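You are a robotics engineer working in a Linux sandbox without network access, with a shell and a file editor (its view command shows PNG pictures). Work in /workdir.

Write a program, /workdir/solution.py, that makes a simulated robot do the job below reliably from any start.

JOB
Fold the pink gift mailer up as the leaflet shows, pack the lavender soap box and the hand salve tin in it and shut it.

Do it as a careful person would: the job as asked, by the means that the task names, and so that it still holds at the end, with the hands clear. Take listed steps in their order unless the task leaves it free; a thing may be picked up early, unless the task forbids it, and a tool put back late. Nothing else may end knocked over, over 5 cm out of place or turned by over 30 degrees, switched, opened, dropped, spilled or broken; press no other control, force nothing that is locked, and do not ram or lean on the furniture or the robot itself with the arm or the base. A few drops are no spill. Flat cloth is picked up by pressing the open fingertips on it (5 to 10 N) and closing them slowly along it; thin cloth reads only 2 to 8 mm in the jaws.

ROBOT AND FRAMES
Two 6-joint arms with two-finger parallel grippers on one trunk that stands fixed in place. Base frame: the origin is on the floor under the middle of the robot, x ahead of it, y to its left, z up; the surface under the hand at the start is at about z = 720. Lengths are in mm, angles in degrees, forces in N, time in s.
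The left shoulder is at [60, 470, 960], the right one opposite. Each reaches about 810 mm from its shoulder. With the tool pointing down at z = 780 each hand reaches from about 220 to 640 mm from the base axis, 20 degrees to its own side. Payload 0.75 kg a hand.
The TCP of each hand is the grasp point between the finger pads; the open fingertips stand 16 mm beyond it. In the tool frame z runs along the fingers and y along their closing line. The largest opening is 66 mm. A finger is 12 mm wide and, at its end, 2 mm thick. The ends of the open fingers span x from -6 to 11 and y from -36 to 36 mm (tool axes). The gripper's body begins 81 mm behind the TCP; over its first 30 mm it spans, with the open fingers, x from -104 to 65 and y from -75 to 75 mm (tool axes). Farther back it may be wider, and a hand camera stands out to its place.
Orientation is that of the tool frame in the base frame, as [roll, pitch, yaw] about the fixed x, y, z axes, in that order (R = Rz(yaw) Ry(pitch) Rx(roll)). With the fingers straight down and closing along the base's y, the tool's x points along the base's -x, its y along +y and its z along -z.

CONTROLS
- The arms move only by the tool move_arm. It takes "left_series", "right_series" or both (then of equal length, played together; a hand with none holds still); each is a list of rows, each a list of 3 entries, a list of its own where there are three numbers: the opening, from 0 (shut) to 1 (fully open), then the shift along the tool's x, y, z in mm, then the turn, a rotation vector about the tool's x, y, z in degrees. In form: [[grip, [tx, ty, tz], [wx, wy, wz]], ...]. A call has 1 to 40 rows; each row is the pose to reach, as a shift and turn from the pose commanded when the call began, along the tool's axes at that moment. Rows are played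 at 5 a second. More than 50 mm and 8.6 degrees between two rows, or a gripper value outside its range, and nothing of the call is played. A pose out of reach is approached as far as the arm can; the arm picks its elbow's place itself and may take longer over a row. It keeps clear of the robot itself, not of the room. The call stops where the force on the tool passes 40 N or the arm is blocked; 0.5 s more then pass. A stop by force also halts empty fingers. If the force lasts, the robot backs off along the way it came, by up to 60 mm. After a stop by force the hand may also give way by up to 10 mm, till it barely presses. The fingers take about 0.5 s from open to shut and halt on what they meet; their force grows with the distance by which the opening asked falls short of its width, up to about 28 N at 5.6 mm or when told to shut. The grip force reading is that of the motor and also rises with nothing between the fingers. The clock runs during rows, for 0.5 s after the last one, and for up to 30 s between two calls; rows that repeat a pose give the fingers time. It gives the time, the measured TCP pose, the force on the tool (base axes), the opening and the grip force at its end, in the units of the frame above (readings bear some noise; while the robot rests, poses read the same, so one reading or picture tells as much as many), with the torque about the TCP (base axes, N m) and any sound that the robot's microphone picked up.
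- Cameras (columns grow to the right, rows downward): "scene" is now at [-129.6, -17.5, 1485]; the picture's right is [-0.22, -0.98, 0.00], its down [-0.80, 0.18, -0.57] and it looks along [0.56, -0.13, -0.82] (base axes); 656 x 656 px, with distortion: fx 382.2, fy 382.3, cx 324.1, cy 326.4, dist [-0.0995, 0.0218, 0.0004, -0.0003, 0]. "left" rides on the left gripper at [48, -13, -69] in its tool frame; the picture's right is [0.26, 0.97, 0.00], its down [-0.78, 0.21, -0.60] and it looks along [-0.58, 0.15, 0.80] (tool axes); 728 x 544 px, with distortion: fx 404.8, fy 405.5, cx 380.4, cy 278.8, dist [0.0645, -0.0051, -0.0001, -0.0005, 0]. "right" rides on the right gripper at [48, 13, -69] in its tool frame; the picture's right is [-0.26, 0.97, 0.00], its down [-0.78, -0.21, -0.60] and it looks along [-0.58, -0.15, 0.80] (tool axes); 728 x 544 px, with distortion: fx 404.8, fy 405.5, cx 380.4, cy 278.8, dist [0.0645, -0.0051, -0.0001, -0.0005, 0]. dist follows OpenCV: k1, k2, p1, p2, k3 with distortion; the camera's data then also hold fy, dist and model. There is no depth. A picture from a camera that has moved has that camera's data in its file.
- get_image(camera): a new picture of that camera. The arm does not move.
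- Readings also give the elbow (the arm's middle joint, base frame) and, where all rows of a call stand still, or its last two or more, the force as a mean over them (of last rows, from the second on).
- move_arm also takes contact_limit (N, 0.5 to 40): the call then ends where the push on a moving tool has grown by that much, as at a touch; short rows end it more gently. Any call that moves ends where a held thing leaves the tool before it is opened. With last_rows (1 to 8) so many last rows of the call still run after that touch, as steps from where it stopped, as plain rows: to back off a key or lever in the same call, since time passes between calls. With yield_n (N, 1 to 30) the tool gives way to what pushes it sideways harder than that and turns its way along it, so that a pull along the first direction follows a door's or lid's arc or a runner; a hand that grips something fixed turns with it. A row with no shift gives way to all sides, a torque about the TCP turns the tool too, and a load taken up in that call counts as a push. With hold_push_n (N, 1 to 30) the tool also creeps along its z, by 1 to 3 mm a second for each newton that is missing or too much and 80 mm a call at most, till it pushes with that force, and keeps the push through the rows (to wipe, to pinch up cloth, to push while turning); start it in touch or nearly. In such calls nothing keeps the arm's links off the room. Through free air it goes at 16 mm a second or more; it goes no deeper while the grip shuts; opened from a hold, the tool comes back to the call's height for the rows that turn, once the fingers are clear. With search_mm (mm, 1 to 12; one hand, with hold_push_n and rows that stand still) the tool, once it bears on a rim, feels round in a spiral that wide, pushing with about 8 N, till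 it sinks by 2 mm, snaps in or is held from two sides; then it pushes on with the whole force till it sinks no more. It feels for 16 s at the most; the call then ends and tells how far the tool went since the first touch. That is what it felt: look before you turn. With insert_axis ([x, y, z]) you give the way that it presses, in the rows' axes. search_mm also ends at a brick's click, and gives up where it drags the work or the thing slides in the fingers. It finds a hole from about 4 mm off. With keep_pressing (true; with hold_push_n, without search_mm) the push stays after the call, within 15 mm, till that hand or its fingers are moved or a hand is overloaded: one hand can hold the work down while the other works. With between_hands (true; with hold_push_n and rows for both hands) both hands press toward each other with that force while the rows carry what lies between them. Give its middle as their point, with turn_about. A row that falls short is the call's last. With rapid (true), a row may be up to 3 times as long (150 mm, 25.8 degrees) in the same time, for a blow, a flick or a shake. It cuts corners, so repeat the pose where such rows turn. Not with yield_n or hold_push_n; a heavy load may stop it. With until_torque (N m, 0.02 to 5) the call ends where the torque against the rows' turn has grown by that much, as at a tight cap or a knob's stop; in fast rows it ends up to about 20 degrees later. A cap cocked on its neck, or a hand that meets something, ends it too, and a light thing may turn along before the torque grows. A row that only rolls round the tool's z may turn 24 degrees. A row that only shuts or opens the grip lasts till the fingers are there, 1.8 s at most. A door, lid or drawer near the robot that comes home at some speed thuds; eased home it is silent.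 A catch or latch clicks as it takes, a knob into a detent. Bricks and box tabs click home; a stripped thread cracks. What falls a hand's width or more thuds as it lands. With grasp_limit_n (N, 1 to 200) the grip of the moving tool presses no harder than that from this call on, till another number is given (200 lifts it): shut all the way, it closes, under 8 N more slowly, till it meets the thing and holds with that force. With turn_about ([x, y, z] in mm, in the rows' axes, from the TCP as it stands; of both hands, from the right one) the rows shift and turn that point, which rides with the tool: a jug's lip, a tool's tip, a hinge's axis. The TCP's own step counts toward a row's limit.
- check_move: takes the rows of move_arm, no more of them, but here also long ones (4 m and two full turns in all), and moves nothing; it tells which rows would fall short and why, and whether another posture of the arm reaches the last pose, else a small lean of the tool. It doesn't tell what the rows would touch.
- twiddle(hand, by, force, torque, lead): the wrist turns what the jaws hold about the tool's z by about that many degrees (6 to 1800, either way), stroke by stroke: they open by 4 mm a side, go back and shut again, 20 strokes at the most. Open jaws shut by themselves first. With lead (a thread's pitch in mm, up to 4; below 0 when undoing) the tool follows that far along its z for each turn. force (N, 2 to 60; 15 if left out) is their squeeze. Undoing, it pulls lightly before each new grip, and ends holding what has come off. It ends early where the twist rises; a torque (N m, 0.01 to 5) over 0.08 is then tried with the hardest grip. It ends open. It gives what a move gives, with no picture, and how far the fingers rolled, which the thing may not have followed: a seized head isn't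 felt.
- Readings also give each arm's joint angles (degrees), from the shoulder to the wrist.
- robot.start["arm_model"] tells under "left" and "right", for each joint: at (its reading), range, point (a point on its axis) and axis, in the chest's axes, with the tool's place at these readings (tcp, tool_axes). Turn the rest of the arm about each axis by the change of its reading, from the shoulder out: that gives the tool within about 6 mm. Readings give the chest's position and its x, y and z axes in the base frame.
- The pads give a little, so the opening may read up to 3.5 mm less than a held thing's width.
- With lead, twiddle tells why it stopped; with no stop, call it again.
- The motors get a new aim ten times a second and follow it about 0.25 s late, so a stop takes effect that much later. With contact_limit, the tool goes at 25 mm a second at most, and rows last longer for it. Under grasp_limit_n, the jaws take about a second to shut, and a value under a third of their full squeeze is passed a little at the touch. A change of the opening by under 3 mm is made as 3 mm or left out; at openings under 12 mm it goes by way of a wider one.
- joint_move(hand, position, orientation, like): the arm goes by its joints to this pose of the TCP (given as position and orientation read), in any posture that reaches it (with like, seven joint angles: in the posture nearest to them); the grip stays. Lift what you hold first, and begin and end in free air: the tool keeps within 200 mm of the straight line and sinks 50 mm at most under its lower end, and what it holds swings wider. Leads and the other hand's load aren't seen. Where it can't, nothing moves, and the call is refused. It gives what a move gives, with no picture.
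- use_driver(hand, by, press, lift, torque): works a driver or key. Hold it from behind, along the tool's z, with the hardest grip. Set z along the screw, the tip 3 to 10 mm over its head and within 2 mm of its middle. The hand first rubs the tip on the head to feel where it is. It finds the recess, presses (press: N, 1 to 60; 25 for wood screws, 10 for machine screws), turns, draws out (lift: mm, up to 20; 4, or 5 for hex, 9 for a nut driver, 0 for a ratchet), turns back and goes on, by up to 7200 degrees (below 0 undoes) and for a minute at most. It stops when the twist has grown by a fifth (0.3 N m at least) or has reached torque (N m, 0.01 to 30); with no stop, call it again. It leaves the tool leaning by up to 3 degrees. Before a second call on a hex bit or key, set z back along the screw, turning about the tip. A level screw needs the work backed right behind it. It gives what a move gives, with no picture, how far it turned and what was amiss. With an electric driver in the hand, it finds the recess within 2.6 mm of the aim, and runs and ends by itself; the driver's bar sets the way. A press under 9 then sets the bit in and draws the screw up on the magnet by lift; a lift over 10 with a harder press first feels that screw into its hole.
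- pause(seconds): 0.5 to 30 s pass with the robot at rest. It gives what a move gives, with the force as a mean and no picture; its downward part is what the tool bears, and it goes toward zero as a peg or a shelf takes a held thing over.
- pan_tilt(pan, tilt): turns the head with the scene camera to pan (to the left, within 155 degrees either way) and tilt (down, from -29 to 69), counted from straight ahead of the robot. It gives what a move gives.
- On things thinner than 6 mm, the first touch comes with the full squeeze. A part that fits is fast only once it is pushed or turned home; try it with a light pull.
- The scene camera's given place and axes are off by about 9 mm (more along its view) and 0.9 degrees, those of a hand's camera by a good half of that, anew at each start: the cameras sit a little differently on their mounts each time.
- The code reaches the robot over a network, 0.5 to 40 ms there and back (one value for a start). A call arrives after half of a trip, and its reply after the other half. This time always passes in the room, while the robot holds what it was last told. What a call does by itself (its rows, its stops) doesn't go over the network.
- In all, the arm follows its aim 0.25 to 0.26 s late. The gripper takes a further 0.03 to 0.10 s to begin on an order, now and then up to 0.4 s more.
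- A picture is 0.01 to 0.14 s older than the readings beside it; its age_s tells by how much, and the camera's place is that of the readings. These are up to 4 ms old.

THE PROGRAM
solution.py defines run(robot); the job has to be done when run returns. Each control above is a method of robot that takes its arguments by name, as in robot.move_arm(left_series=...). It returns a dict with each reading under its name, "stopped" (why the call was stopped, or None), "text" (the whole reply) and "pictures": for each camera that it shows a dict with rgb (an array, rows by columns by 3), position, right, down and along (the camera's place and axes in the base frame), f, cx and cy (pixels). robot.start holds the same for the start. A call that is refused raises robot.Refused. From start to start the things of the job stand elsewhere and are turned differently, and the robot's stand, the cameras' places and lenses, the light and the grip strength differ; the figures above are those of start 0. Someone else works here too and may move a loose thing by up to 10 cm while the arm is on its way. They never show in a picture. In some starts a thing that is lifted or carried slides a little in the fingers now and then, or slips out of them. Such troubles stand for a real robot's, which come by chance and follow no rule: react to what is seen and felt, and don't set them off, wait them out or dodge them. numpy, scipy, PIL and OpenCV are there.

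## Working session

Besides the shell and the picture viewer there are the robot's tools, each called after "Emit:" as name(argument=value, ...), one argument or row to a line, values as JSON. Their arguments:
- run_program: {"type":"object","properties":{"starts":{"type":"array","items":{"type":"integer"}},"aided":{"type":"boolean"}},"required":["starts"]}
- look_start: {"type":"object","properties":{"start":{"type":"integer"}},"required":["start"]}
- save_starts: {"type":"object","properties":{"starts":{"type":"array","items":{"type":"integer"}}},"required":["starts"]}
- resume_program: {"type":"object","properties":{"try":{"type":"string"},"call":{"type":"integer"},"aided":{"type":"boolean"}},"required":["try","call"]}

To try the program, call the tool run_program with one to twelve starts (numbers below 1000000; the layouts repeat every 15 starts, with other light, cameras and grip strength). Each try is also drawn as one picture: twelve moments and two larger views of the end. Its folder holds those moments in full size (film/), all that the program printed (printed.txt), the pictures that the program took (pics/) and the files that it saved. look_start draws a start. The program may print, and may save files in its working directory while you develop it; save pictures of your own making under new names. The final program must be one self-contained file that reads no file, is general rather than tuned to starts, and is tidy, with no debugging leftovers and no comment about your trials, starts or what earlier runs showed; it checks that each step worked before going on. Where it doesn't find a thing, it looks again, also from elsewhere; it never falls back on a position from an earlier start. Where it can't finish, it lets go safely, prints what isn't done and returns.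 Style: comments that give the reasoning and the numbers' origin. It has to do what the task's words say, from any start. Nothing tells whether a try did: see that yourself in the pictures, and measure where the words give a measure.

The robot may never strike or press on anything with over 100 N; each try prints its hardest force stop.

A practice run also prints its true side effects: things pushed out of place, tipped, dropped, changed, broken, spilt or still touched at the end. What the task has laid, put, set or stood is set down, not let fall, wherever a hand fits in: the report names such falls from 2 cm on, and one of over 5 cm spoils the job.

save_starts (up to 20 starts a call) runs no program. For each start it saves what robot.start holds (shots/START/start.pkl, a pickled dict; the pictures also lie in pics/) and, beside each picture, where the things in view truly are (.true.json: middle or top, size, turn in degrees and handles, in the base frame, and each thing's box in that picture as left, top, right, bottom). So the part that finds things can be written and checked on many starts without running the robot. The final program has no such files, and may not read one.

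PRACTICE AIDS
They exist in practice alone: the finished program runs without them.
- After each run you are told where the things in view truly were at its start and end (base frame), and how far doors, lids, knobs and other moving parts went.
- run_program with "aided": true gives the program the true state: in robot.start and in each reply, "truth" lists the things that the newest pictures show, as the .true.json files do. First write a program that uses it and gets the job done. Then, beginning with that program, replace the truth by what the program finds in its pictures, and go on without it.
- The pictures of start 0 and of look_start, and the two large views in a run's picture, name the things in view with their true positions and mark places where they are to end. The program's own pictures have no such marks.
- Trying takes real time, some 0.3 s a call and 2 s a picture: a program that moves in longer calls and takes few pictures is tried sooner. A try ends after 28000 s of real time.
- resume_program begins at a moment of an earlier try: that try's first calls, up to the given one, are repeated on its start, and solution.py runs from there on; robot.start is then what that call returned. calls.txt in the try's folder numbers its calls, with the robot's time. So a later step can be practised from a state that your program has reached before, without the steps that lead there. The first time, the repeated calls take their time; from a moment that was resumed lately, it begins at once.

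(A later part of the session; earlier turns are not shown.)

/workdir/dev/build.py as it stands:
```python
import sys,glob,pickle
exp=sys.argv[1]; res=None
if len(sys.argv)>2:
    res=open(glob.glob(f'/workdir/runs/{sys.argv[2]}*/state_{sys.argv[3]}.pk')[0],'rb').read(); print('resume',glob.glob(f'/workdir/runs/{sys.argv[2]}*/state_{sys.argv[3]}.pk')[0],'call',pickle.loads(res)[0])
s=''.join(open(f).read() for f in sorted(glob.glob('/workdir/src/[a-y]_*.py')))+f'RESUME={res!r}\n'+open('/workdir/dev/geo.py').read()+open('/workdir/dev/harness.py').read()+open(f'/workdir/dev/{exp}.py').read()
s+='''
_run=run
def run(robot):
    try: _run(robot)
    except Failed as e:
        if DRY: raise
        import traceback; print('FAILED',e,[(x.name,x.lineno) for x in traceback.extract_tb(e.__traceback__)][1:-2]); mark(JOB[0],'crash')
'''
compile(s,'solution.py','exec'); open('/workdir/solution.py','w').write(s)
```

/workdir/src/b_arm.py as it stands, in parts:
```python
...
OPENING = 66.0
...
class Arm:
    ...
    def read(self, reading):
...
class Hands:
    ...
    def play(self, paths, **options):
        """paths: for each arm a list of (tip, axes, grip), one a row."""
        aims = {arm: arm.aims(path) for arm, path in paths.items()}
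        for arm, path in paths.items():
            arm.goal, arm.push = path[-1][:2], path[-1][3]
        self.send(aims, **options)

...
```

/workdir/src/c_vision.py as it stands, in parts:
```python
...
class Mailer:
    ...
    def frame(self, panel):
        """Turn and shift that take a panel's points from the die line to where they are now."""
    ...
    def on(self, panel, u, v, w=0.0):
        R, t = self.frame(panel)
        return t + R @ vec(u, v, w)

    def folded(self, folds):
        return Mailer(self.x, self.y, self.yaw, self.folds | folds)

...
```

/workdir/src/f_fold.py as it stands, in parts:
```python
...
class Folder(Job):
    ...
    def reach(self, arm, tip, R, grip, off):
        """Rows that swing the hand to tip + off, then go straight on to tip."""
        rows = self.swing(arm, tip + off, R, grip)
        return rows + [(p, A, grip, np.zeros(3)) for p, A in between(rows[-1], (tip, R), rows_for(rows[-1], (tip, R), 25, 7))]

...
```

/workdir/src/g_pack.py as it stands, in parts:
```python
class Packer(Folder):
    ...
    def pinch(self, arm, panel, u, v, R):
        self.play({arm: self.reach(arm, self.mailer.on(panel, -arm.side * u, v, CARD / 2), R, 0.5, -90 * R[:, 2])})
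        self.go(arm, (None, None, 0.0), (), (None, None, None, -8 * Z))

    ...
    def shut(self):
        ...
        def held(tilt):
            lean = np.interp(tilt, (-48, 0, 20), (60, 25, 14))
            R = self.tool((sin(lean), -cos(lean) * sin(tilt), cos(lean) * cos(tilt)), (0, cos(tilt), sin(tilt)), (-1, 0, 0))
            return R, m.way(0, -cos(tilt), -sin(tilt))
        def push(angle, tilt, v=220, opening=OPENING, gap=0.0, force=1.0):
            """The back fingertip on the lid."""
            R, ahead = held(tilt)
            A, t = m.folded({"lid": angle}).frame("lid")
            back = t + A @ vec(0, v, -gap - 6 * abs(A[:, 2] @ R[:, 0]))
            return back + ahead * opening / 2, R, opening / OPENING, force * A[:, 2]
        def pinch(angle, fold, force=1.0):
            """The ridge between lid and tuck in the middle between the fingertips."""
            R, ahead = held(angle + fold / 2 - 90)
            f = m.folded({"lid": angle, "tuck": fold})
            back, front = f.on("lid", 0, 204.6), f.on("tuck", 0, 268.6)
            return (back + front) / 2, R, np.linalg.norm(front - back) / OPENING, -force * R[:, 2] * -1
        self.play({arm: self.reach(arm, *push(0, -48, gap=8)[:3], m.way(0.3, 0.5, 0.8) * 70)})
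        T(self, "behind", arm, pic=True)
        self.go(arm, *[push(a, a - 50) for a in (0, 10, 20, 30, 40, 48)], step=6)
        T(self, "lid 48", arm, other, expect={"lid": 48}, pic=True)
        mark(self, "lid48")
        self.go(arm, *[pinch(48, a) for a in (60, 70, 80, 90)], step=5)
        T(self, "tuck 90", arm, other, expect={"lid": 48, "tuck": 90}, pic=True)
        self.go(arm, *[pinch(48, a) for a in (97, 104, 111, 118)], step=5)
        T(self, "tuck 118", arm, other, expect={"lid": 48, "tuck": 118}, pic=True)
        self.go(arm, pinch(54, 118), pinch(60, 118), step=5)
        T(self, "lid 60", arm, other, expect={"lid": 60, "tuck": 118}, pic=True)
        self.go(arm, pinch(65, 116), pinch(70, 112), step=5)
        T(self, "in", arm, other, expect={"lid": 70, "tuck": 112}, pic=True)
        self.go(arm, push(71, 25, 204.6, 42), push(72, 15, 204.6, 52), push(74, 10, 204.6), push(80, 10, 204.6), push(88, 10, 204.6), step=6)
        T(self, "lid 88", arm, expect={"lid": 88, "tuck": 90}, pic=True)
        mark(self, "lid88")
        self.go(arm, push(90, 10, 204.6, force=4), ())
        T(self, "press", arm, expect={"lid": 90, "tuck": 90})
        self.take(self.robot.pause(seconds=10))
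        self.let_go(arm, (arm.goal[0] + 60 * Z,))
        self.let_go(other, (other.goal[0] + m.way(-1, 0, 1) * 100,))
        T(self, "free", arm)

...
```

```bash
cd /workdir && python3 - <<'EOF'
s=open('src/g_pack.py').read()
a=s.index('            R, ahead = held(angle + fold / 2 - 90)'); b=s.index('        self.play({arm: self.reach(arm, *push(0, -48')
s=s[:a]+'''            R, ahead = held(min(angle + fold / 2 - 90, 18))
            f = m.folded({"lid": angle, "tuck": fold})
            front, n = f.on("tuck", 0, 266), f.frame("lid")[0][:, 2]
            opening = (front - f.on("lid", 0, 200)) @ n / (ahead @ n)
            return front - ahead * opening / 2, R, opening / OPENING, force * R[:, 2]
'''+s[b:]
s=s.replace("push(71, 25, 204.6, 42), push(72, 15, 204.6, 52), push(74, 10, 204.6), push(80, 10, 204.6), push(88, 10, 204.6)","push(71, 14, 195, 52), push(74, 10, 195), push(80, 10, 195), push(88, 10, 195)").replace("push(90, 10, 204.6, force=4)","push(90, 10, 195, force=4)")
open('src/g_pack.py','w').write(s)
EOF
python3 dev/build.py e28 059 flaps && python3 dev/dry.py
```

```text
resume /workdir/runs/059_start5/state_flaps.pk call 245
   press left h 0.0 slant 0.0 -> -0.0 F [0. 0. 0.]
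[252] behind: | r q [ 33 58 50 72 76 127]
[253] lid 48: | r q [ 52 37 76 22 49 127] f+/lid:1 | l q [ 36 31 108 55 33 77] f+/left outer:0 f-/left outer:0 f+/left top:0 f-/left top:0
MARK lid48 call 253 t 16.6
[254] tuck 90: | r q [ 53 40 73 14 48 131] f+/lid:-1 f-/tuck:0 | l q [ 36 31 108 55 33 77] f+/left outer:0 f-/left outer:0 f+/left top:0 f-/left top:0
[255] tuck 118: | r q [ 59 39 75 -9 44 148] f+/lid:-1 f-/tuck:0 | l q [ 36 31 108 55 33 77] f+/left outer:0 f-/left outer:0 f+/left top:0 f-/left top:0
[256] lid 60: | r q [ 60 40 77 -12 40 151] f+/lid:-1 f-/tuck:0 | l q [ 36 31 108 55 33 77] f+/left outer:0 f-/left outer:0 f+/left top:0 f-/left top:0
[257] in: | r q [ 60 42 78 -13 38 152] f+/lid:0 f-/tuck:0 | l q [ 36 31 108 55 33 77] f+/left outer:0 f-/left outer:0 f+/left top:0 f-/left top:0
[258] lid 88: | r q [ 58 42 81 3 35 140] f+/lid:1
MARK lid88 call 258 t 26.1
[259] press: | r q [ 58 42 81 3 35 140] f+/lid:1
[262] free: | r q [ 58 36 79 2 43 141] f+/tuck:-1 rail/tuck:-0
{'tuck': 55.5, 'left wing': 90.9, 'right wing': 88.4, 'lid': 1.3}
{'tuck': 55.5, 'left wing': 90.9, 'right wing': 88.4, 'lid': 1.3}
MARK shut call 267 t 31.7
dry ok, time 32
```

Emit:
resume_program(
  try="runs/059_start5",
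  call=245,
  aided=true,
)

```text
start 5: the program ran to its end; ended at 595 s after 22 calls; force stops 0; side effects: none; picture: runs/060_start5/film.png
truly, at the start (base frame, mm): pink gift mailer middle [302.0, -43.0, 721.0], turned -125.0 degrees; lavender soap box middle [311.0, -372.0, 733.0], turned -88.0 degrees; pink gift mailer inside top [306.0, -45.0, 723.0], turned -125.0 degrees; hand salve tin middle [404.0, -375.0, 732.0], turned -92.0 degrees; pink gift mailer left outer wall middle [374.0, 59.0, 721.0], turned to -0.0 degrees (shut 90.0, open 0.0); pink gift mailer back wall middle [376.0, -95.0, 721.0], turned to -0.0 degrees (shut 90.0, open 0.0); pink gift mailer left back ear middle [442.0, 1.0, 721.0], turned to 0.0 degrees (shut 90.0, open 0.0); pink gift mailer left wall top middle [394.0, 88.0, 721.0], turned to 0.0 degrees (shut 90.0, open 0.0); pink gift mailer front wall middle [229.0, 9.0, 721.0], turned to 0.0 degrees (shut 90.0, open 0.0); pink gift mailer left front ear middle [296.0, 103.0, 721.0], turned to -0.0 degrees (shut 90.0, open 0.0); pink gift mailer left inner wall middle [414.0, 116.0, 721.0], turned to 0.0 degrees (shut 90.0, open 0.0); pink gift mailer left lid wing middle [510.0, -61.0, 721.0], turned to 0.0 degrees (shut 90.0, open 0.0); pink gift mailer lid middle [449.0, -146.0, 721.0], turned to -0.0 degrees (shut 90.0, open 0.0); pink gift mailer right outer wall middle [230.0, -145.0, 721.0], turned to -0.0 degrees (shut 90.0, open 0.0); pink gift mailer right back ear middle [308.0, -189.0, 721.0], turned to 0.0 degrees (shut 90.0, open 0.0); outer shower door middle [168.0, -645.0, 944.0], slid to 0.0 (shut 0.0, open 580.0)
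truly, at the end (base frame, mm): pink gift mailer middle [412.0, 22.0, 721.0], turned -89.0 degrees; pink gift mailer left lid wing middle [406.0, 104.0, 795.0], turned to 90.8 degrees (shut 90.0, open 0.0); pink gift mailer left wall top middle [410.0, 112.0, 784.0], turned to 92.5 degrees (shut 90.0, open 0.0); pink gift mailer right lid wing middle [409.0, -61.0, 795.0], turned to 88.9 degrees (shut 90.0, open 0.0); pink gift mailer right wall top middle [413.0, -68.0, 784.0], turned to 92.7 degrees (shut 90.0, open 0.0); pink gift mailer left outer wall middle [410.0, 115.0, 753.0], turned to 89.6 degrees (shut 90.0, open 0.0); pink gift mailer left inner wall middle [410.0, 108.0, 753.0], turned to 86.8 degrees (shut 90.0, open 0.0); pink gift mailer right front ear middle [381.0, -69.0, 751.0], turned to 89.5 degrees (shut 90.0, open 0.0); pink gift mailer right outer wall middle [413.0, -72.0, 753.0], turned to 89.6 degrees (shut 90.0, open 0.0); pink gift mailer right inner wall middle [413.0, -64.0, 753.0], turned to 86.7 degrees (shut 90.0, open 0.0); pink gift mailer tuck flap middle [345.0, 21.0, 836.0], turned to 48.4 degrees (shut 90.0, open 0.0); pink gift mailer lid middle [420.0, 22.0, 814.0], turned to 57.5 degrees (shut 90.0, open 0.0); pink gift mailer front wall middle [353.0, 21.0, 753.0], turned to 90.8 degrees (shut 90.0, open 0.0); pink gift mailer back wall middle [470.0, 23.0, 753.0], turned to 91.1 degrees (shut 90.0, open 0.0); bamboo gift tray middle [356.0, -374.0, 725.0], turned -92.0 degrees; leaflet middle [790.0, -30.0, 853.0], turned -96.0 degrees
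truly, parts that move: pink gift mailer left outer wall turns from 90 (shut) to 0 (open) degrees: -0 at the start, -0 to 90.3 on the way, 89.6 at the end; pink gift mailer back wall turns from 90 (shut) to 0 (open) degrees: -0 at the start, -0 to 91.2 on the way, 91.1 at the end; pink gift mailer left back ear turns from 90 (shut) to 0 (open) degrees: 0 at the start, 0 to 0 on the way, 0 at the end; pink gift mailer left wall top turns from 90 (shut) to 0 (open) degrees: 0 at the start, 0 to 92.6 on the way, 92.5 at the end; pink gift mailer front wall turns from 90 (shut) to 0 (open) degrees: 0 at the start, 0 to 91.2 on the way, 90.8 at the end; pink gift mailer left front ear turns from 90 (shut) to 0 (open) degrees: -0 at the start, -0 to -0 on the way, -0 at the end; pink gift mailer left inner wall turns from 90 (shut) to 0 (open) degrees: 0 at the start, 0 to 86.8 on the way, 86.8 at the end; pink gift mailer left lid wing turns from 90 (shut) to 0 (open) degrees: 0 at the start, 0 to 172 on the way, 90.8 at the end
   press left h -0.8 slant -0.5 -> -0.3 F [-2.4  2.  15.2]
[252] behind: F=90 B=90 lid=2 tuck=56 rO=90 rT=93 rI=87 lO=90 lT=92 lI=87 rW=88 lW=91 | off [0. 0.] 0.0 | r miss [-1 -2 -6] F [-4 6 -2] w 66 f-/tuck:0
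[253] lid 48: B=91 lid=47 | off [0. 0.] 0.0 | r miss [-0 1 -3] F [-3 5 -0] w 66 f+/lid:0 f-/tuck:1 | l miss [-0 -1 0] F [-3 -3 16] w 65 f+/left outer:1 f-/left outer:-0 f+/left top:1 f-/left top:-0
MARK lid48 call 253 t 556.6
[254] tuck 90: lid=54 tuck=74 | off [-0. -0.8] -0.2 | r miss [-7 -8 -1] F [-4 1 1] w 44 f-/tuck:1 | l miss [-0 -1 -0] F [-1 -2 15] w 65 f+/left outer:0 f-/left outer:-0 f+/left top:0 f-/left top:-0
[255] tuck 118: B=89 lid=57 tuck=97 | off [ 0.2 -0.2] -0.2 | r miss [ -7 -12 -2] F [ 1 -4 3] w 33 f-/tuck:1 | l miss [-0 -1 -0] F [-1 -2 16] w 66 f+/left outer:0 f-/left outer:-0 f+/left top:0 f-/left top:-0
[256] lid 60: lid=69 tuck=92 | off [ 0.2 -0. ] -0.0 | r miss [ -7 -12 -4] F [ 1 -5 6] w 36 f+/lid:0 f-/tuck:0 | l miss [-0 -1 -0] F [-2 -2 15] w 66 f+/left outer:0 f-/left outer:-0 f+/left top:0 f-/left top:-0
[257] in: lid=78 tuck=82 | off [ 0.4 -0. ] 0.1 | r miss [ -7 -12 -4] F [ 2 -4 6] w 48 f+/lid:0 f-/tuck:-0 | l miss [-0 -1 -0] F [-2 -2 16] w 66 f+/left outer:0 f-/left outer:-0 f+/left top:0 f-/left top:-0
[258] lid 88: B=91 lid=86 tuck=50 | off [ 0.4 -0. ] 0.1 | r miss [-3 0 1] F [ 2 -1 7] w 66 f+/lid:-0
MARK lid88 call 258 t 567.7
[259] press: tuck=46 | off [ 0.4 -0. ] 0.1 | r miss [-2 0 3] F [ 2 -2 12] w 66 f+/lid:-0
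[262] free: lid=58 tuck=48 | off [1. 0.8] -0.2 | r miss [-4 0 -0] F [-2 2 -2] w 66 f-/tuck:1
{'tuck': 48.4, 'left wing': 90.8, 'right wing': 88.9, 'lid': 57.5}
{'tuck': 48.4, 'left wing': 90.8, 'right wing': 88.9, 'lid': 57.5}
MARK shut call 267 t 584.1
```

```bash
cd /workdir && python3 - <<'EOF'
s=open('src/g_pack.py').read()
s=s.replace('''front, n = f.on("tuck", 0, 266), f.frame("lid")[0][:, 2]''','''front, n = f.on("tuck", 0, 269), f.frame("lid")[0][:, 2]''')
s=s.replace('''opening / OPENING, force * R[:, 2]''','''opening / OPENING, np.interp(fold, (60, 100), (0.5, 2.2)) * f.frame("tuck")[0][:, 2]''').replace("def pinch(angle, fold, force=1.0):","def pinch(angle, fold):")
open('src/g_pack.py','w').write(s)
EOF
python3 dev/build.py e28 059 flaps && python3 dev/dry.py -q | tail -1
```

```text
resume /workdir/runs/059_start5/state_flaps.pk call 245
dry ok, time 32
```

Emit:
resume_program(
  try="runs/059_start5",
  call=245,
  aided=true,
)

```text
start 5: the program ran to its end; ended at 596 s after 22 calls; force stops 0; side effects: none; picture: runs/061_start5/film.png
truly, at the start (base frame, mm): pink gift mailer middle [302.0, -43.0, 721.0], turned -125.0 degrees; lavender soap box middle [311.0, -372.0, 733.0], turned -88.0 degrees; pink gift mailer inside top [306.0, -45.0, 723.0], turned -125.0 degrees; hand salve tin middle [404.0, -375.0, 732.0], turned -92.0 degrees; pink gift mailer left outer wall middle [374.0, 59.0, 721.0], turned to -0.0 degrees (shut 90.0, open 0.0); pink gift mailer back wall middle [376.0, -95.0, 721.0], turned to -0.0 degrees (shut 90.0, open 0.0); pink gift mailer left back ear middle [442.0, 1.0, 721.0], turned to 0.0 degrees (shut 90.0, open 0.0); pink gift mailer left wall top middle [394.0, 88.0, 721.0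], turned to 0.0 degrees (shut 90.0, open 0.0); pink gift mailer front wall middle [229.0, 9.0, 721.0], turned to 0.0 degrees (shut 90.0, open 0.0); pink gift mailer left front ear middle [296.0, 103.0, 721.0], turned to -0.0 degrees (shut 90.0, open 0.0); pink gift mailer left inner wall middle [414.0, 116.0, 721.0], turned to 0.0 degrees (shut 90.0, open 0.0); pink gift mailer left lid wing middle [510.0, -61.0, 721.0], turned to 0.0 degrees (shut 90.0, open 0.0); pink gift mailer lid middle [449.0, -146.0, 721.0], turned to -0.0 degrees (shut 90.0, open 0.0); pink gift mailer right outer wall middle [230.0, -145.0, 721.0], turned to -0.0 degrees (shut 90.0, open 0.0); pink gift mailer right back ear middle [308.0, -189.0, 721.0], turned to 0.0 degrees (shut 90.0, open 0.0); outer shower door middle [168.0, -645.0, 944.0], slid to 0.0 (shut 0.0, open 580.0)
truly, at the end (base frame, mm): pink gift mailer middle [414.0, 22.0, 721.0], turned -87.0 degrees; lavender soap box middle [406.0, 57.0, 732.0], turned 1.0 degrees; pink gift mailer inside top [418.0, 22.0, 723.0], turned -87.0 degrees; hand salve tin middle [407.0, -8.0, 731.0], turned 1.0 degrees; pink gift mailer left wall top middle [410.0, 112.0, 784.0], turned to 92.5 degrees (shut 90.0, open 0.0); pink gift mailer right wall top middle [418.0, -68.0, 784.0], turned to 92.6 degrees (shut 90.0, open 0.0); pink gift mailer left outer wall middle [410.0, 115.0, 753.0], turned to 89.6 degrees (shut 90.0, open 0.0); pink gift mailer left inner wall middle [410.0, 108.0, 753.0], turned to 86.9 degrees (shut 90.0, open 0.0); pink gift mailer right front ear middle [385.0, -70.0, 752.0], turned to 89.5 degrees (shut 90.0, open 0.0); pink gift mailer right outer wall middle [418.0, -72.0, 753.0], turned to 89.6 degrees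 (shut 90.0, open 0.0); pink gift mailer right lid wing middle [418.0, -61.0, 759.0], turned to 89.0 degrees (shut 90.0, open 0.0); pink gift mailer right inner wall middle [418.0, -65.0, 753.0], turned to 86.7 degrees (shut 90.0, open 0.0); pink gift mailer lid middle [414.0, 22.0, 782.0], turned to 91.1 degrees (shut 90.0, open 0.0); pink gift mailer front wall middle [354.0, 19.0, 753.0], turned to 89.2 degrees (shut 90.0, open 0.0); pink gift mailer tuck flap middle [358.0, 19.0, 752.0], turned to 88.5 degrees (shut 90.0, open 0.0); pink gift mailer back wall middle [472.0, 24.0, 753.0], turned to 91.2 degrees (shut 90.0, open 0.0)
truly, parts that move: pink gift mailer left outer wall turns from 90 (shut) to 0 (open) degrees: -0 at the start, -0 to 90.3 on the way, 89.6 at the end; pink gift mailer back wall turns from 90 (shut) to 0 (open) degrees: -0 at the start, -0 to 91.2 on the way, 91.2 at the end; pink gift mailer left back ear turns from 90 (shut) to 0 (open) degrees: 0 at the start, 0 to 89.9 on the way, 89.5 at the end; pink gift mailer left wall top turns from 90 (shut) to 0 (open) degrees: 0 at the start, 0 to 92.5 on the way, 92.5 at the end; pink gift mailer front wall turns from 90 (shut) to 0 (open) degrees: 0 at the start, 0 to 90.4 on the way, 89.2 at the end; pink gift mailer left front ear turns from 90 (shut) to 0 (open) degrees: -0 at the start, -0 to 89.9 on the way, 89.5 at the end; pink gift mailer left inner wall turns from 90 (shut) to 0 (open) degrees: 0 at the start, 0 to 86.9 on the way, 86.9 at the end; pink gift mailer left lid wing turns from 90 (shut) to 0 (open) degrees: 0 at the start, 0 to 90.9 on the way, 90.8 at the end
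   press left h -1.0 slant -0.4 -> -0.5 F [-2.6  1.7 15.5]
[252] behind: F=90 B=90 lid=1 tuck=56 lfe=90 lbe=90 rT=93 lO=90 lT=92 lI=87 rW=88 lW=91 | off [0. 0.] 0.0 | r miss [-2 -2 -6] F [-3 6 -2] w 66 f-/tuck:0
[253] lid 48: B=91 lid=47 | off [0. 0.] 0.0 | r miss [-1 1 -3] F [-4 4 1] w 66 f+/lid:0 f-/tuck:1 | l miss [-0 -2 -0] F [-2 -3 16] w 65 f+/left outer:0 f-/left outer:-0 f+/left top:0 f-/left top:-0
MARK lid48 call 253 t 556.7
[254] tuck 90: lid=52 tuck=83 rI=87 | off [-0. 0.] 0.0 | r miss [-5 -4 -1] F [-5 1 1] w 48 | l miss [-1 -2 0] F [-3 -3 15] w 66 f+/left outer:0 f-/left outer:-0 f+/left top:0 f-/left top:-0
[255] tuck 118: B=89 tuck=113 | off [1. 2.4] 1.6 | r miss [-3 -1 0] F [-1 -2 3] w 36 f-/tuck:-0 | l miss [-1 -1 -0] F [-3 -3 15] w 66 f-/left outer:-0 f-/left top:-0
[256] lid 60: lid=63 tuck=117 | off [1. 3.] 1.9 | r miss [-2 1 -1] F [-0 -3 7] w 41 f+/lid:0 f-/tuck:1 | l miss [-1 -1 -0] F [-3 -2 15] w 66 f-/left outer:-0 f-/left top:-0
[257] in: lid=72 tuck=112 | off [1.1 3.2] 1.6 | r miss [-2 3 1] F [ 1 -3 6] w 51 f+/lid:-0 f-/tuck:0 | l miss [-1 -1 0] F [-2 -2 15] w 66 f-/left outer:0 f-/left top:0
[258] lid 88: F=89 lid=87 tuck=92 | off [1.1 3.2] 1.6 | r miss [ 1 6 -1] F [-1 3 4] w 66 f+/lid:-1
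MARK lid88 call 258 t 568.9
[259] press: lid=91 tuck=88 | off [1.1 3.2] 1.6 | r miss [ 2 4 -3] F [1 0 6] w 66 f+/lid:-1
[262] free: B=91 rO=90 | off [1.1 3.1] 1.5 | r miss [-4 1 -1] F [ 0 0 -3] w 66
{'tuck': 88.5, 'left wing': 90.8, 'right wing': 89.0, 'lid': 91.1}
{'tuck': 88.5, 'left wing': 90.8, 'right wing': 89.0, 'lid': 91.1}
MARK shut call 267 t 585.3
```

```bash
cd /workdir && grep -n "drag(\|raise_back\|raise_front\|fold_ears\|roll_wall" dev/e*.py; tail -n 12 runs/021_start5/solution.py | head -8; tail -n 14 runs/036_start5/solution.py | head -6;  tail -n 14 runs/037_start5/solution.py | head -6; cat runs/036_start5/printed.txt runs/037_start5/printed.txt runs/038_start5/printed.txt | cut -c1-230; cat dev/e9.py dev/e23.py dev/e24.py
```

```text
dev/e15.py:5:    j.roll_wall(R,L); j.look(R); mark(j,'right')
dev/e23.py:3:    j.roll_wall(j.right,j.left); mark(j,'right')
dev/e9.py:3:    j.fold_ears(); mark(j,'ears')
    H=[(*a.pose(),a.width) for a in j.arms]
    for a in arms:
        i=j.arms.index(a)
        if DRY: s+=f" | {a.name[0]} q {a.q.round().astype(int)} "+' '.join(clash(m,*H[i],1.0,H[1-i])); continue
        s+=f" | {a.name[0]} miss {(M.R.T@(a.pose()[0]-a.goal[0])).round()} F {(M.R.T@a.force).round()} w {a.width:.0f} ".replace('. ',' ').replace('.]',']')+' '.join(clash(m,*H[i],1.0,H[1-i]))
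    print(' '.join(s.split()))
    if pic:
        im=np.vstack([draw(m,H,e,330,.8) for e in ((0.01,-1,.05),(1,.3,.7))]); cv2.putText(im,f'{n} {tag}',(3,15),0,.5,(0,0,0)); SHOTS.append(im)
        im=np.vstack([draw(m,H,e,330,.8) for e in ((0.01,-1,.05),(1,.3,.7))]); cv2.putText(im,f'{n} {tag}',(3,15),0,.5,(0,0,0)); SHOTS.append(im)
        S=SHOTS[-10:]; S=S+[S[0]*0]*(-len(S)%5 if len(S)>5 else 0); cv2.imwrite('views.png',np.vstack([np.hstack(S[i:i+5]) for i in range(0,len(S),5)]))
def run(robot):
    j=begin(robot)
    j.raise_back(); mark(j,'back')
    j.raise_front(); mark(j,'front')
    if pic:
        im=np.vstack([draw(m,H,e,330,.8) for e in ((0.01,-1,.05),(1,.3,.7))]); cv2.putText(im,f'{n} {tag}',(3,15),0,.5,(0,0,0)); SHOTS.append(im)
        S=SHOTS[-10:]; S=S+[S[0]*0]*(-len(S)%5 if len(S)>5 else 0); cv2.imwrite('views.png',np.vstack([np.hstack(S[i:i+5]) for i in range(0,len(S),5)]))
def run(robot):
    j=begin(robot)
    j.raise_front(); mark(j,'front')
[41] nipped: | off [ 0.9 -0. ] 0.2 | r miss [ 0 -1 0] F [-1 0 14] w 60 f+/back:0 f-/right back ear:-2 f-/table:0
[42] tilted: rbe=34 | off [ 0.8 -0.3] 0.4 | r miss [ 1 -1 -2] F [ 5 -3 14] w 55 f+/back:0 f-/right back ear:-2
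   press left h 0.8 slant 5.5 -> 5.9 F [-0.7  1.6 16.1]
[51] under: rbe=24 | off [0. 0.] 0.0 | r miss [-6 -3 1] F [ 2 -0 -3] w 33 f-/right back ear:-1
[52] in: rbe=34 | off [0. 0.] 0.0 | r miss [ 2 2 -2] F [ 4 -3 2] w 33 f-/right back ear:-2
[53] pinched: B=8 rbe=50 | off [0.4 0. ] 0.6 | r miss [-0 3 -2] F [-6 6 -0] w 2 f+/right back ear:-0 f-/right back ear:-1 | l miss [ 0 1 -0] F [ 0 -1 16] w 0 f+/floor:1 f-/floor:1
   press left h 0.8 slant 0.2 -> 0.1 F [-5.4  1.2 26.4]
[62] carried 384 12 -87: F=1 B=99 rbe=3 | off [0. 0.] 0.0 | r miss [-1 -2 -0] F [ 1 -2 2] w 2 f+/right back ear:-1 f-/right back ear:0 | l miss [-1 -0 -0] F [ 1 -3 18] w 66
[63] rolled: B=144 rbe=-53 lbe=-13 | off [ 0. -1.] -0.6 | r miss [2 5 3] F [-3 5 -2] w 3 f+/right back ear:-0 f-/right back ear:-1
[64] pressed 8: rbe=-52 lbe=-19 lO=-2 lT=1 | off [ 0. -1.] -0.6 tilt 1 z 722.0 | r miss [2 5 3] F [-2 4 6] w 3 f+/right back ear:-0 f-/right back ear:-1
[65] pressed 15: B=145 lbe=-20 | off [ 0. -1.] -0.6 tilt 1 z 723.0 | r miss [3 4 2] F [-0 4 13] w 3 f+/right back ear:-0 f-/right back ear:-1
[66] pressed 22: B=146 rbe=-50 lbe=-23 lO=-3 | off [ 0. -1.] -0.6 tilt 1 z 723.0 | r miss [3 3 1] F [-3 5 17] w 3 f+/right back ear:-0 f-/right back ear:-1
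[67] pressed 22: lbe=-24 | off [ 0. -1.] -0.6 tilt 1 z 723.0 | r miss [3 3 1] F [-3 5 16] w 3 f+/right back ear:-0 f-/right back ear:-1
[72] released: F=0 B=84 rbe=-9 lbe=-10 lO=0 lT=-0 | off [0. 0.] 0.0 | r miss [ 2 1 -7] F [-2 2 0] w 33
MARK back call 72 t 126.1
[75] nipped: rfe=1 | off [ 0. -0.1] -0.1 | r miss [ 0 -2 0] F [ 1 -0 16] w 64 f+/floor:0 f+/front:-0 f-/table:-0
[76] tilted: | off [ 0. -0.1] -0.1 | r miss [ 4 5 -8] F [ 0 -1 6] w 31 f+/front:1
[80] 60: | off [-0.1 2. ] 0.4 | r miss [ 3 10 2] F [ 5 -3 1] w 66 | l miss [-1 1 0] F [-0 -3 18] w 66
[81] 143: | off [-0.1 2. ] 0.4 | r miss [10 10 -5] F [-1 1 1] w 32
[82] pressed 12: | off [-0.1 2. ] 0.4 | r miss [ 12 -4 -19] F [ 5 -3 1] w 32
[83] pressed 20: | off [-0.1 2. ] 0.4 | r miss [ 12 -5 -23] F [ 4 -1 10] w 32 f-/floor:-0
[84] pressed 24: | off [-0.1 2. ] 0.4 | r miss [ 12 -5 -23] F [ 3 -1 14] w 31 f-/floor:0
[85] pressed 24: | off [-0.1 2. ] 0.4 | r miss [ 12 -5 -23] F [ 3 -0 15] w 31 f-/floor:0
[88] front: | off [0. 0.] 0.0 | r miss [ 3 1 -1] F [-2 2 -1] w 56 | l miss [-1 1 0] F [-1 -2 18] w 66 f+/left top:1
MARK front call 88 t 166.2
[91] right back ear: B=75 rbe=156 | off [0. 0.] 0.0 | r miss [-1 2 -0] F [ 2 -2 1] w 0 f+/right back ear:0 f-/right back ear:1
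[92] left: rbe=80 | off [-0. -0.] 0.0 | r miss [ 1 1 -0] F [-2 2 -3] w 0
[94] right front ear: | off [-0.2 -0. ] -0.0 | r miss [ 1 -2 -3] F [ 2 -2 2] w 0
[95] left: | off [0. 0.] 0.0 | r miss [ 0 -0 1] F [-2 2 -4] w 0
   press right h 0.6 slant -0.1 -> -0.0 F [-2.8 -0.9 23.2]
[102] left back ear: lbe=157 | off [-0. 0.] 0.0 | l miss [-1 -0 -1] F [-2 -4 2] w 0 f+/left back ear:1 f-/left back ear:-0
[103] left: lbe=80 | off [0. 0.] 0.0 | l miss [ 1 -1 0] F [ 2 1 -3] w 0
   MSG 104 left hand out of reach, approached as far as the arm can: row 5 (row 5: the arm would meet the robot's body; short by 12.0 mm and 0.0 degrees)
[105] left front ear: | off [-0.4 0. ] -0.1 | l miss [-2 1 24] F [-3 -1 3] w 0
[106] left: | off [-0.3 0. ] -0.0 | l miss [ 2 2 25] F [ 2 1 -3] w 0
[108] ears: | off [0. 0.] 0.0
MARK ears call 108 t 218.4
[76] nipped: B=84 rfe=1 rbe=-9 lbe=-10 | off [ 0. -0.1] -0.1 | r miss [ 0 -0 0] F [-0 -0 13] w 66 f+/floor:0 f-/front:-2 f-/table:1
[77] tilted: F=35 | off [ 0. -0.1] -0.1 | r miss [0 0 0] F [ 4 -3 16] w 64 f+/floor:1 f-/front:-2
[81] 60: F=38 lO=4 lT=4 lI=2 | off [-1.2 3.2] 0.9 tilt 11 z 746.0 | r miss [ -4 -14 -2] F [ 8 -8 1] w 66 f-/front:1 | l miss [-0 0 -0] F [ 1 -1 16] w 66 f+/left outer:-1 f+/left top:-3 f-/left top:-2 f+/left inner:-2 f-/left inner
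[82] 143: F=138 rfe=-2 lfe=-2 lO=-0 lT=-0 lI=0 | off [1.6 6.5] 1.9 | r miss [ 1 -0 1] F [ 2 -5 8] w 32 f-/front:0
[83] pressed 12: F=142 rfe=-10 lfe=-10 | off [1.6 6.5] 1.9 | r miss [ 1 -2 4] F [ 7 -5 18] w 31 f-/front:0
[84] pressed 20: F=146 rfe=-19 lfe=-19 | off [1.6 6.5] 1.9 | r miss [ 1 -1 2] F [ 2 -2 21] w 31 f-/front:0
[85] pressed 24: F=148 rfe=-26 lfe=-26 | off [1.6 6.5] 1.9 | r miss [ 1 -0 -0] F [ 2 -1 24] w 30 f-/front:0
[86] pressed 24: F=150 rfe=-30 lfe=-30 | off [1.6 6.5] 1.9 | r miss [ 1 1 -1] F [ 3 0 24] w 30 f-/front:0
[89] front: F=86 rfe=-12 lfe=-12 | off [0. 0.] 0.0 | r miss [-2 -1 -1] F [-2 2 -1] w 56 | l miss [-0 1 -0] F [-1 -2 18] w 66 f+/left top:1 f+/left inner:1 f-/left inner:0
MARK front call 89 t 168.8
[92] 90: B=93 rbe=56 rO=-1 | off [-0.1 -0.2] -0.2 | r miss [10 9 2] F [4 5 1] w 0 f-/right back ear:-1 cube/right wing:-6
[93] 120: B=80 rbe=121 rO=0 rW=-2 | off [-0.1 -0.2] -0.2 | r miss [-2 -1 4] F [-0 1 -1] w 0 f+/right back ear:1 f-/right back ear:1
[94] right back ear: B=74 rbe=155 | off [-0.1 -0.1] -0.2 | r miss [ 1 2 -1] F [ 3 -3 2] w 0 f+/right back ear:1 f-/right back ear:1
[96] left: rbe=80 | off [0. 0.] 0.0 | r miss [ 1 -1 0] F [-1 2 -3] w 0
[98] 90: F=109 rfe=20 rO=-6 rT=3 rI=1 lO=1 | off [-0.9 14.2] 3.8 tilt 1 z 724.0 | r miss [ 1 -2 -1] F [ 6 -6 3] w 0 f+/front:1 f+/right front ear:0
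[99] 120: F=122 rfe=15 rO=-8 rT=4 | off [-1.8 22. ] 6.0 tilt 2 z 725.0 | r miss [-0 -5 -1] F [ 7 -5 4] w 0
[100] right front ear: F=119 rfe=4 rO=-1 rT=1 lO=0 | off [-1.9 23.2] 6.8 | r miss [-5 -8 -0] F [ 2 -2 3] w 0 f+/front:-0 f+/right front ear:-3
[102] left: F=86 | off [0. 0.] 0.0 | r miss [ 0 -0 0] F [-1 3 -3] w 0
   press right h 0.4 slant -0.3 -> 0.0 F [-2.6  1.5 23. ]
[109] 90: B=92 lbe=54 lW=2 | off [ 0.1 -0.2] -0.0 | l miss [-8 10 1] F [-3 4 -1] w 0 f+/left back ear:-1 cube/left wing:-8
[110] 120: lbe=78 rT=0 lW=5 | off [1.3 1. ] -0.5 | l miss [-18 19 -4] F [-13 0 6] w 0 f+/left back ear:-0 cube/left wing:-12
[111] left back ear: B=91 lbe=100 lW=2 | off [10. 10.6] -2.8 | l miss [-26 25 -8] F [-18 -3 6] w 0 f+/floor:1 f+/back:1 f-/back:1 f+/left back ear:-0 f-/left back ear:1 f-/left outer:1 cube/left wing:-9
[113] left: lbe=53 lW=4 | off [0. 0.] 0.0 | l miss [1 0 0] F [ 1 2 -3] w 0
[115] 90: F=110 B=85 rfe=3 lfe=20 rO=1 lO=-6 lT=4 lI=1 | off [ 2.5 10.6] -3.1 tilt 1 z 725.0 | l miss [-2 -7 -3] F [-9 -6 5] w 0 f-/left front ear:1
[116] 120: F=113 rT=1 | off [ 6.6 20.9] -6.9 tilt 2 z 725.0 | l miss [-2 -6 -3] F [-10 -6 5] w 0
[117] left front ear: F=111 lfe=6 lO=-1 lT=1 | off [ 7.4 23.8] -7.5 | l miss [ 2 -11 -1] F [-4 -3 3] w 0 f-/left front ear:-5
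[119] left: B=83 rfe=-0 lfe=4 | off [0. 0.] 0.0 | l miss [ 1 -0 1] F [ 2 2 -2] w 0
[121] ears: | off [0. 0.] 0.0
MARK ears call 121 t 230.0
[92] 45: B=84 rfe=-12 rbe=41 lfe=-12 lbe=-10 | off [0. 0.] 0.0 | r miss [1 2 0] F [-1 4 -2] w 0 f-/right back ear:-1
[93] 105: B=82 rbe=105 | off [0. 0.] 0.0 | r miss [ 0 -1 0] F [-0 2 -4] w 0 f+/right back ear:1 f-/right back ear:1
[94] right back ear: F=86 B=76 rbe=155 | off [-0.1 0.1] -0.0 | r miss [ 2 2 -0] F [ 3 -3 3] w 0 f+/right back ear:0 f-/right back ear:1
[96] left: rbe=80 | off [0. 0.] 0.0 | r miss [ 1 -1 -0] F [-1 1 -2] w 0
[98] 45: F=87 rfe=40 | off [0. 0.] 0.0 | r miss [ 1 -2 -0] F [ 3 -3 1] w 0 f+/right front ear:-1
[99] 105: F=83 rfe=108 | off [0. 0.] 0.0 | r miss [-0 -2 1] F [ 2 -2 2] w 0 f+/right front ear:1 f-/right front ear:1
[100] right front ear: F=78 rfe=162 | off [ 0. -0.] -0.0 | r miss [-3 -6 2] F [-0 1 -1] w 0 f-/right front ear:0
[102] left: rfe=84 | off [0. 0.] 0.0 | r miss [ 1 -1 -0] F [-1 2 -2] w 0
   press right h 0.5 slant -0.1 -> -0.2 F [-3.9 -4.2 26. ]
[109] 45: B=84 lbe=38 | off [0. 0.] 0.0 | l miss [-2 2 0] F [ 1 3 -2] w 0 f+/left back ear:-2
[110] 105: B=82 lbe=107 | off [-0. -0.] -0.0 | l miss [-1 -1 -1] F [-0 2 -3] w 0 f+/left back ear:0 f-/left back ear:1
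[111] left back ear: B=77 lbe=159 | off [ 0. -0.] -0.0 | l miss [-1 1 -0] F [-3 -3 2] w 0 f-/left back ear:1
[113] left: lbe=82 | off [0. 0.] 0.0 | l miss [ 1 0 -0] F [ 1 2 -4] w 0
[115] 45: F=83 lfe=40 | off [0. 0.2] -0.2 | l miss [-3 1 -2] F [-3 -3 1] w 0 f-/left front ear:-1
[116] 105: lfe=108 | off [0. 0.2] -0.2 | l miss [-1 -1 -0] F [-3 -2 1] w 0 f+/left front ear:1 f-/left front ear:1
[117] left front ear: F=79 lfe=165 | off [0. 0.2] -0.2 | l miss [ 1 -5 -0] F [-3 -1 2] w 0 f+/left front ear:1
[119] left: lfe=86 | off [0. 0.] 0.0 | l miss [ 1 -0 1] F [ 1 1 -3] w 0
[121] ears: | off [0. 0.] 0.0
MARK ears call 121 t 229.5
def run(robot):
    j=begin(robot)
    j.fold_ears(); mark(j,'ears')
def run(robot):
    j=begin(robot)
    j.roll_wall(j.right,j.left); mark(j,'right')
def run(robot):
    j=begin(robot)
    j.raise_side(j.left,j.right); mark(j,'left')
```

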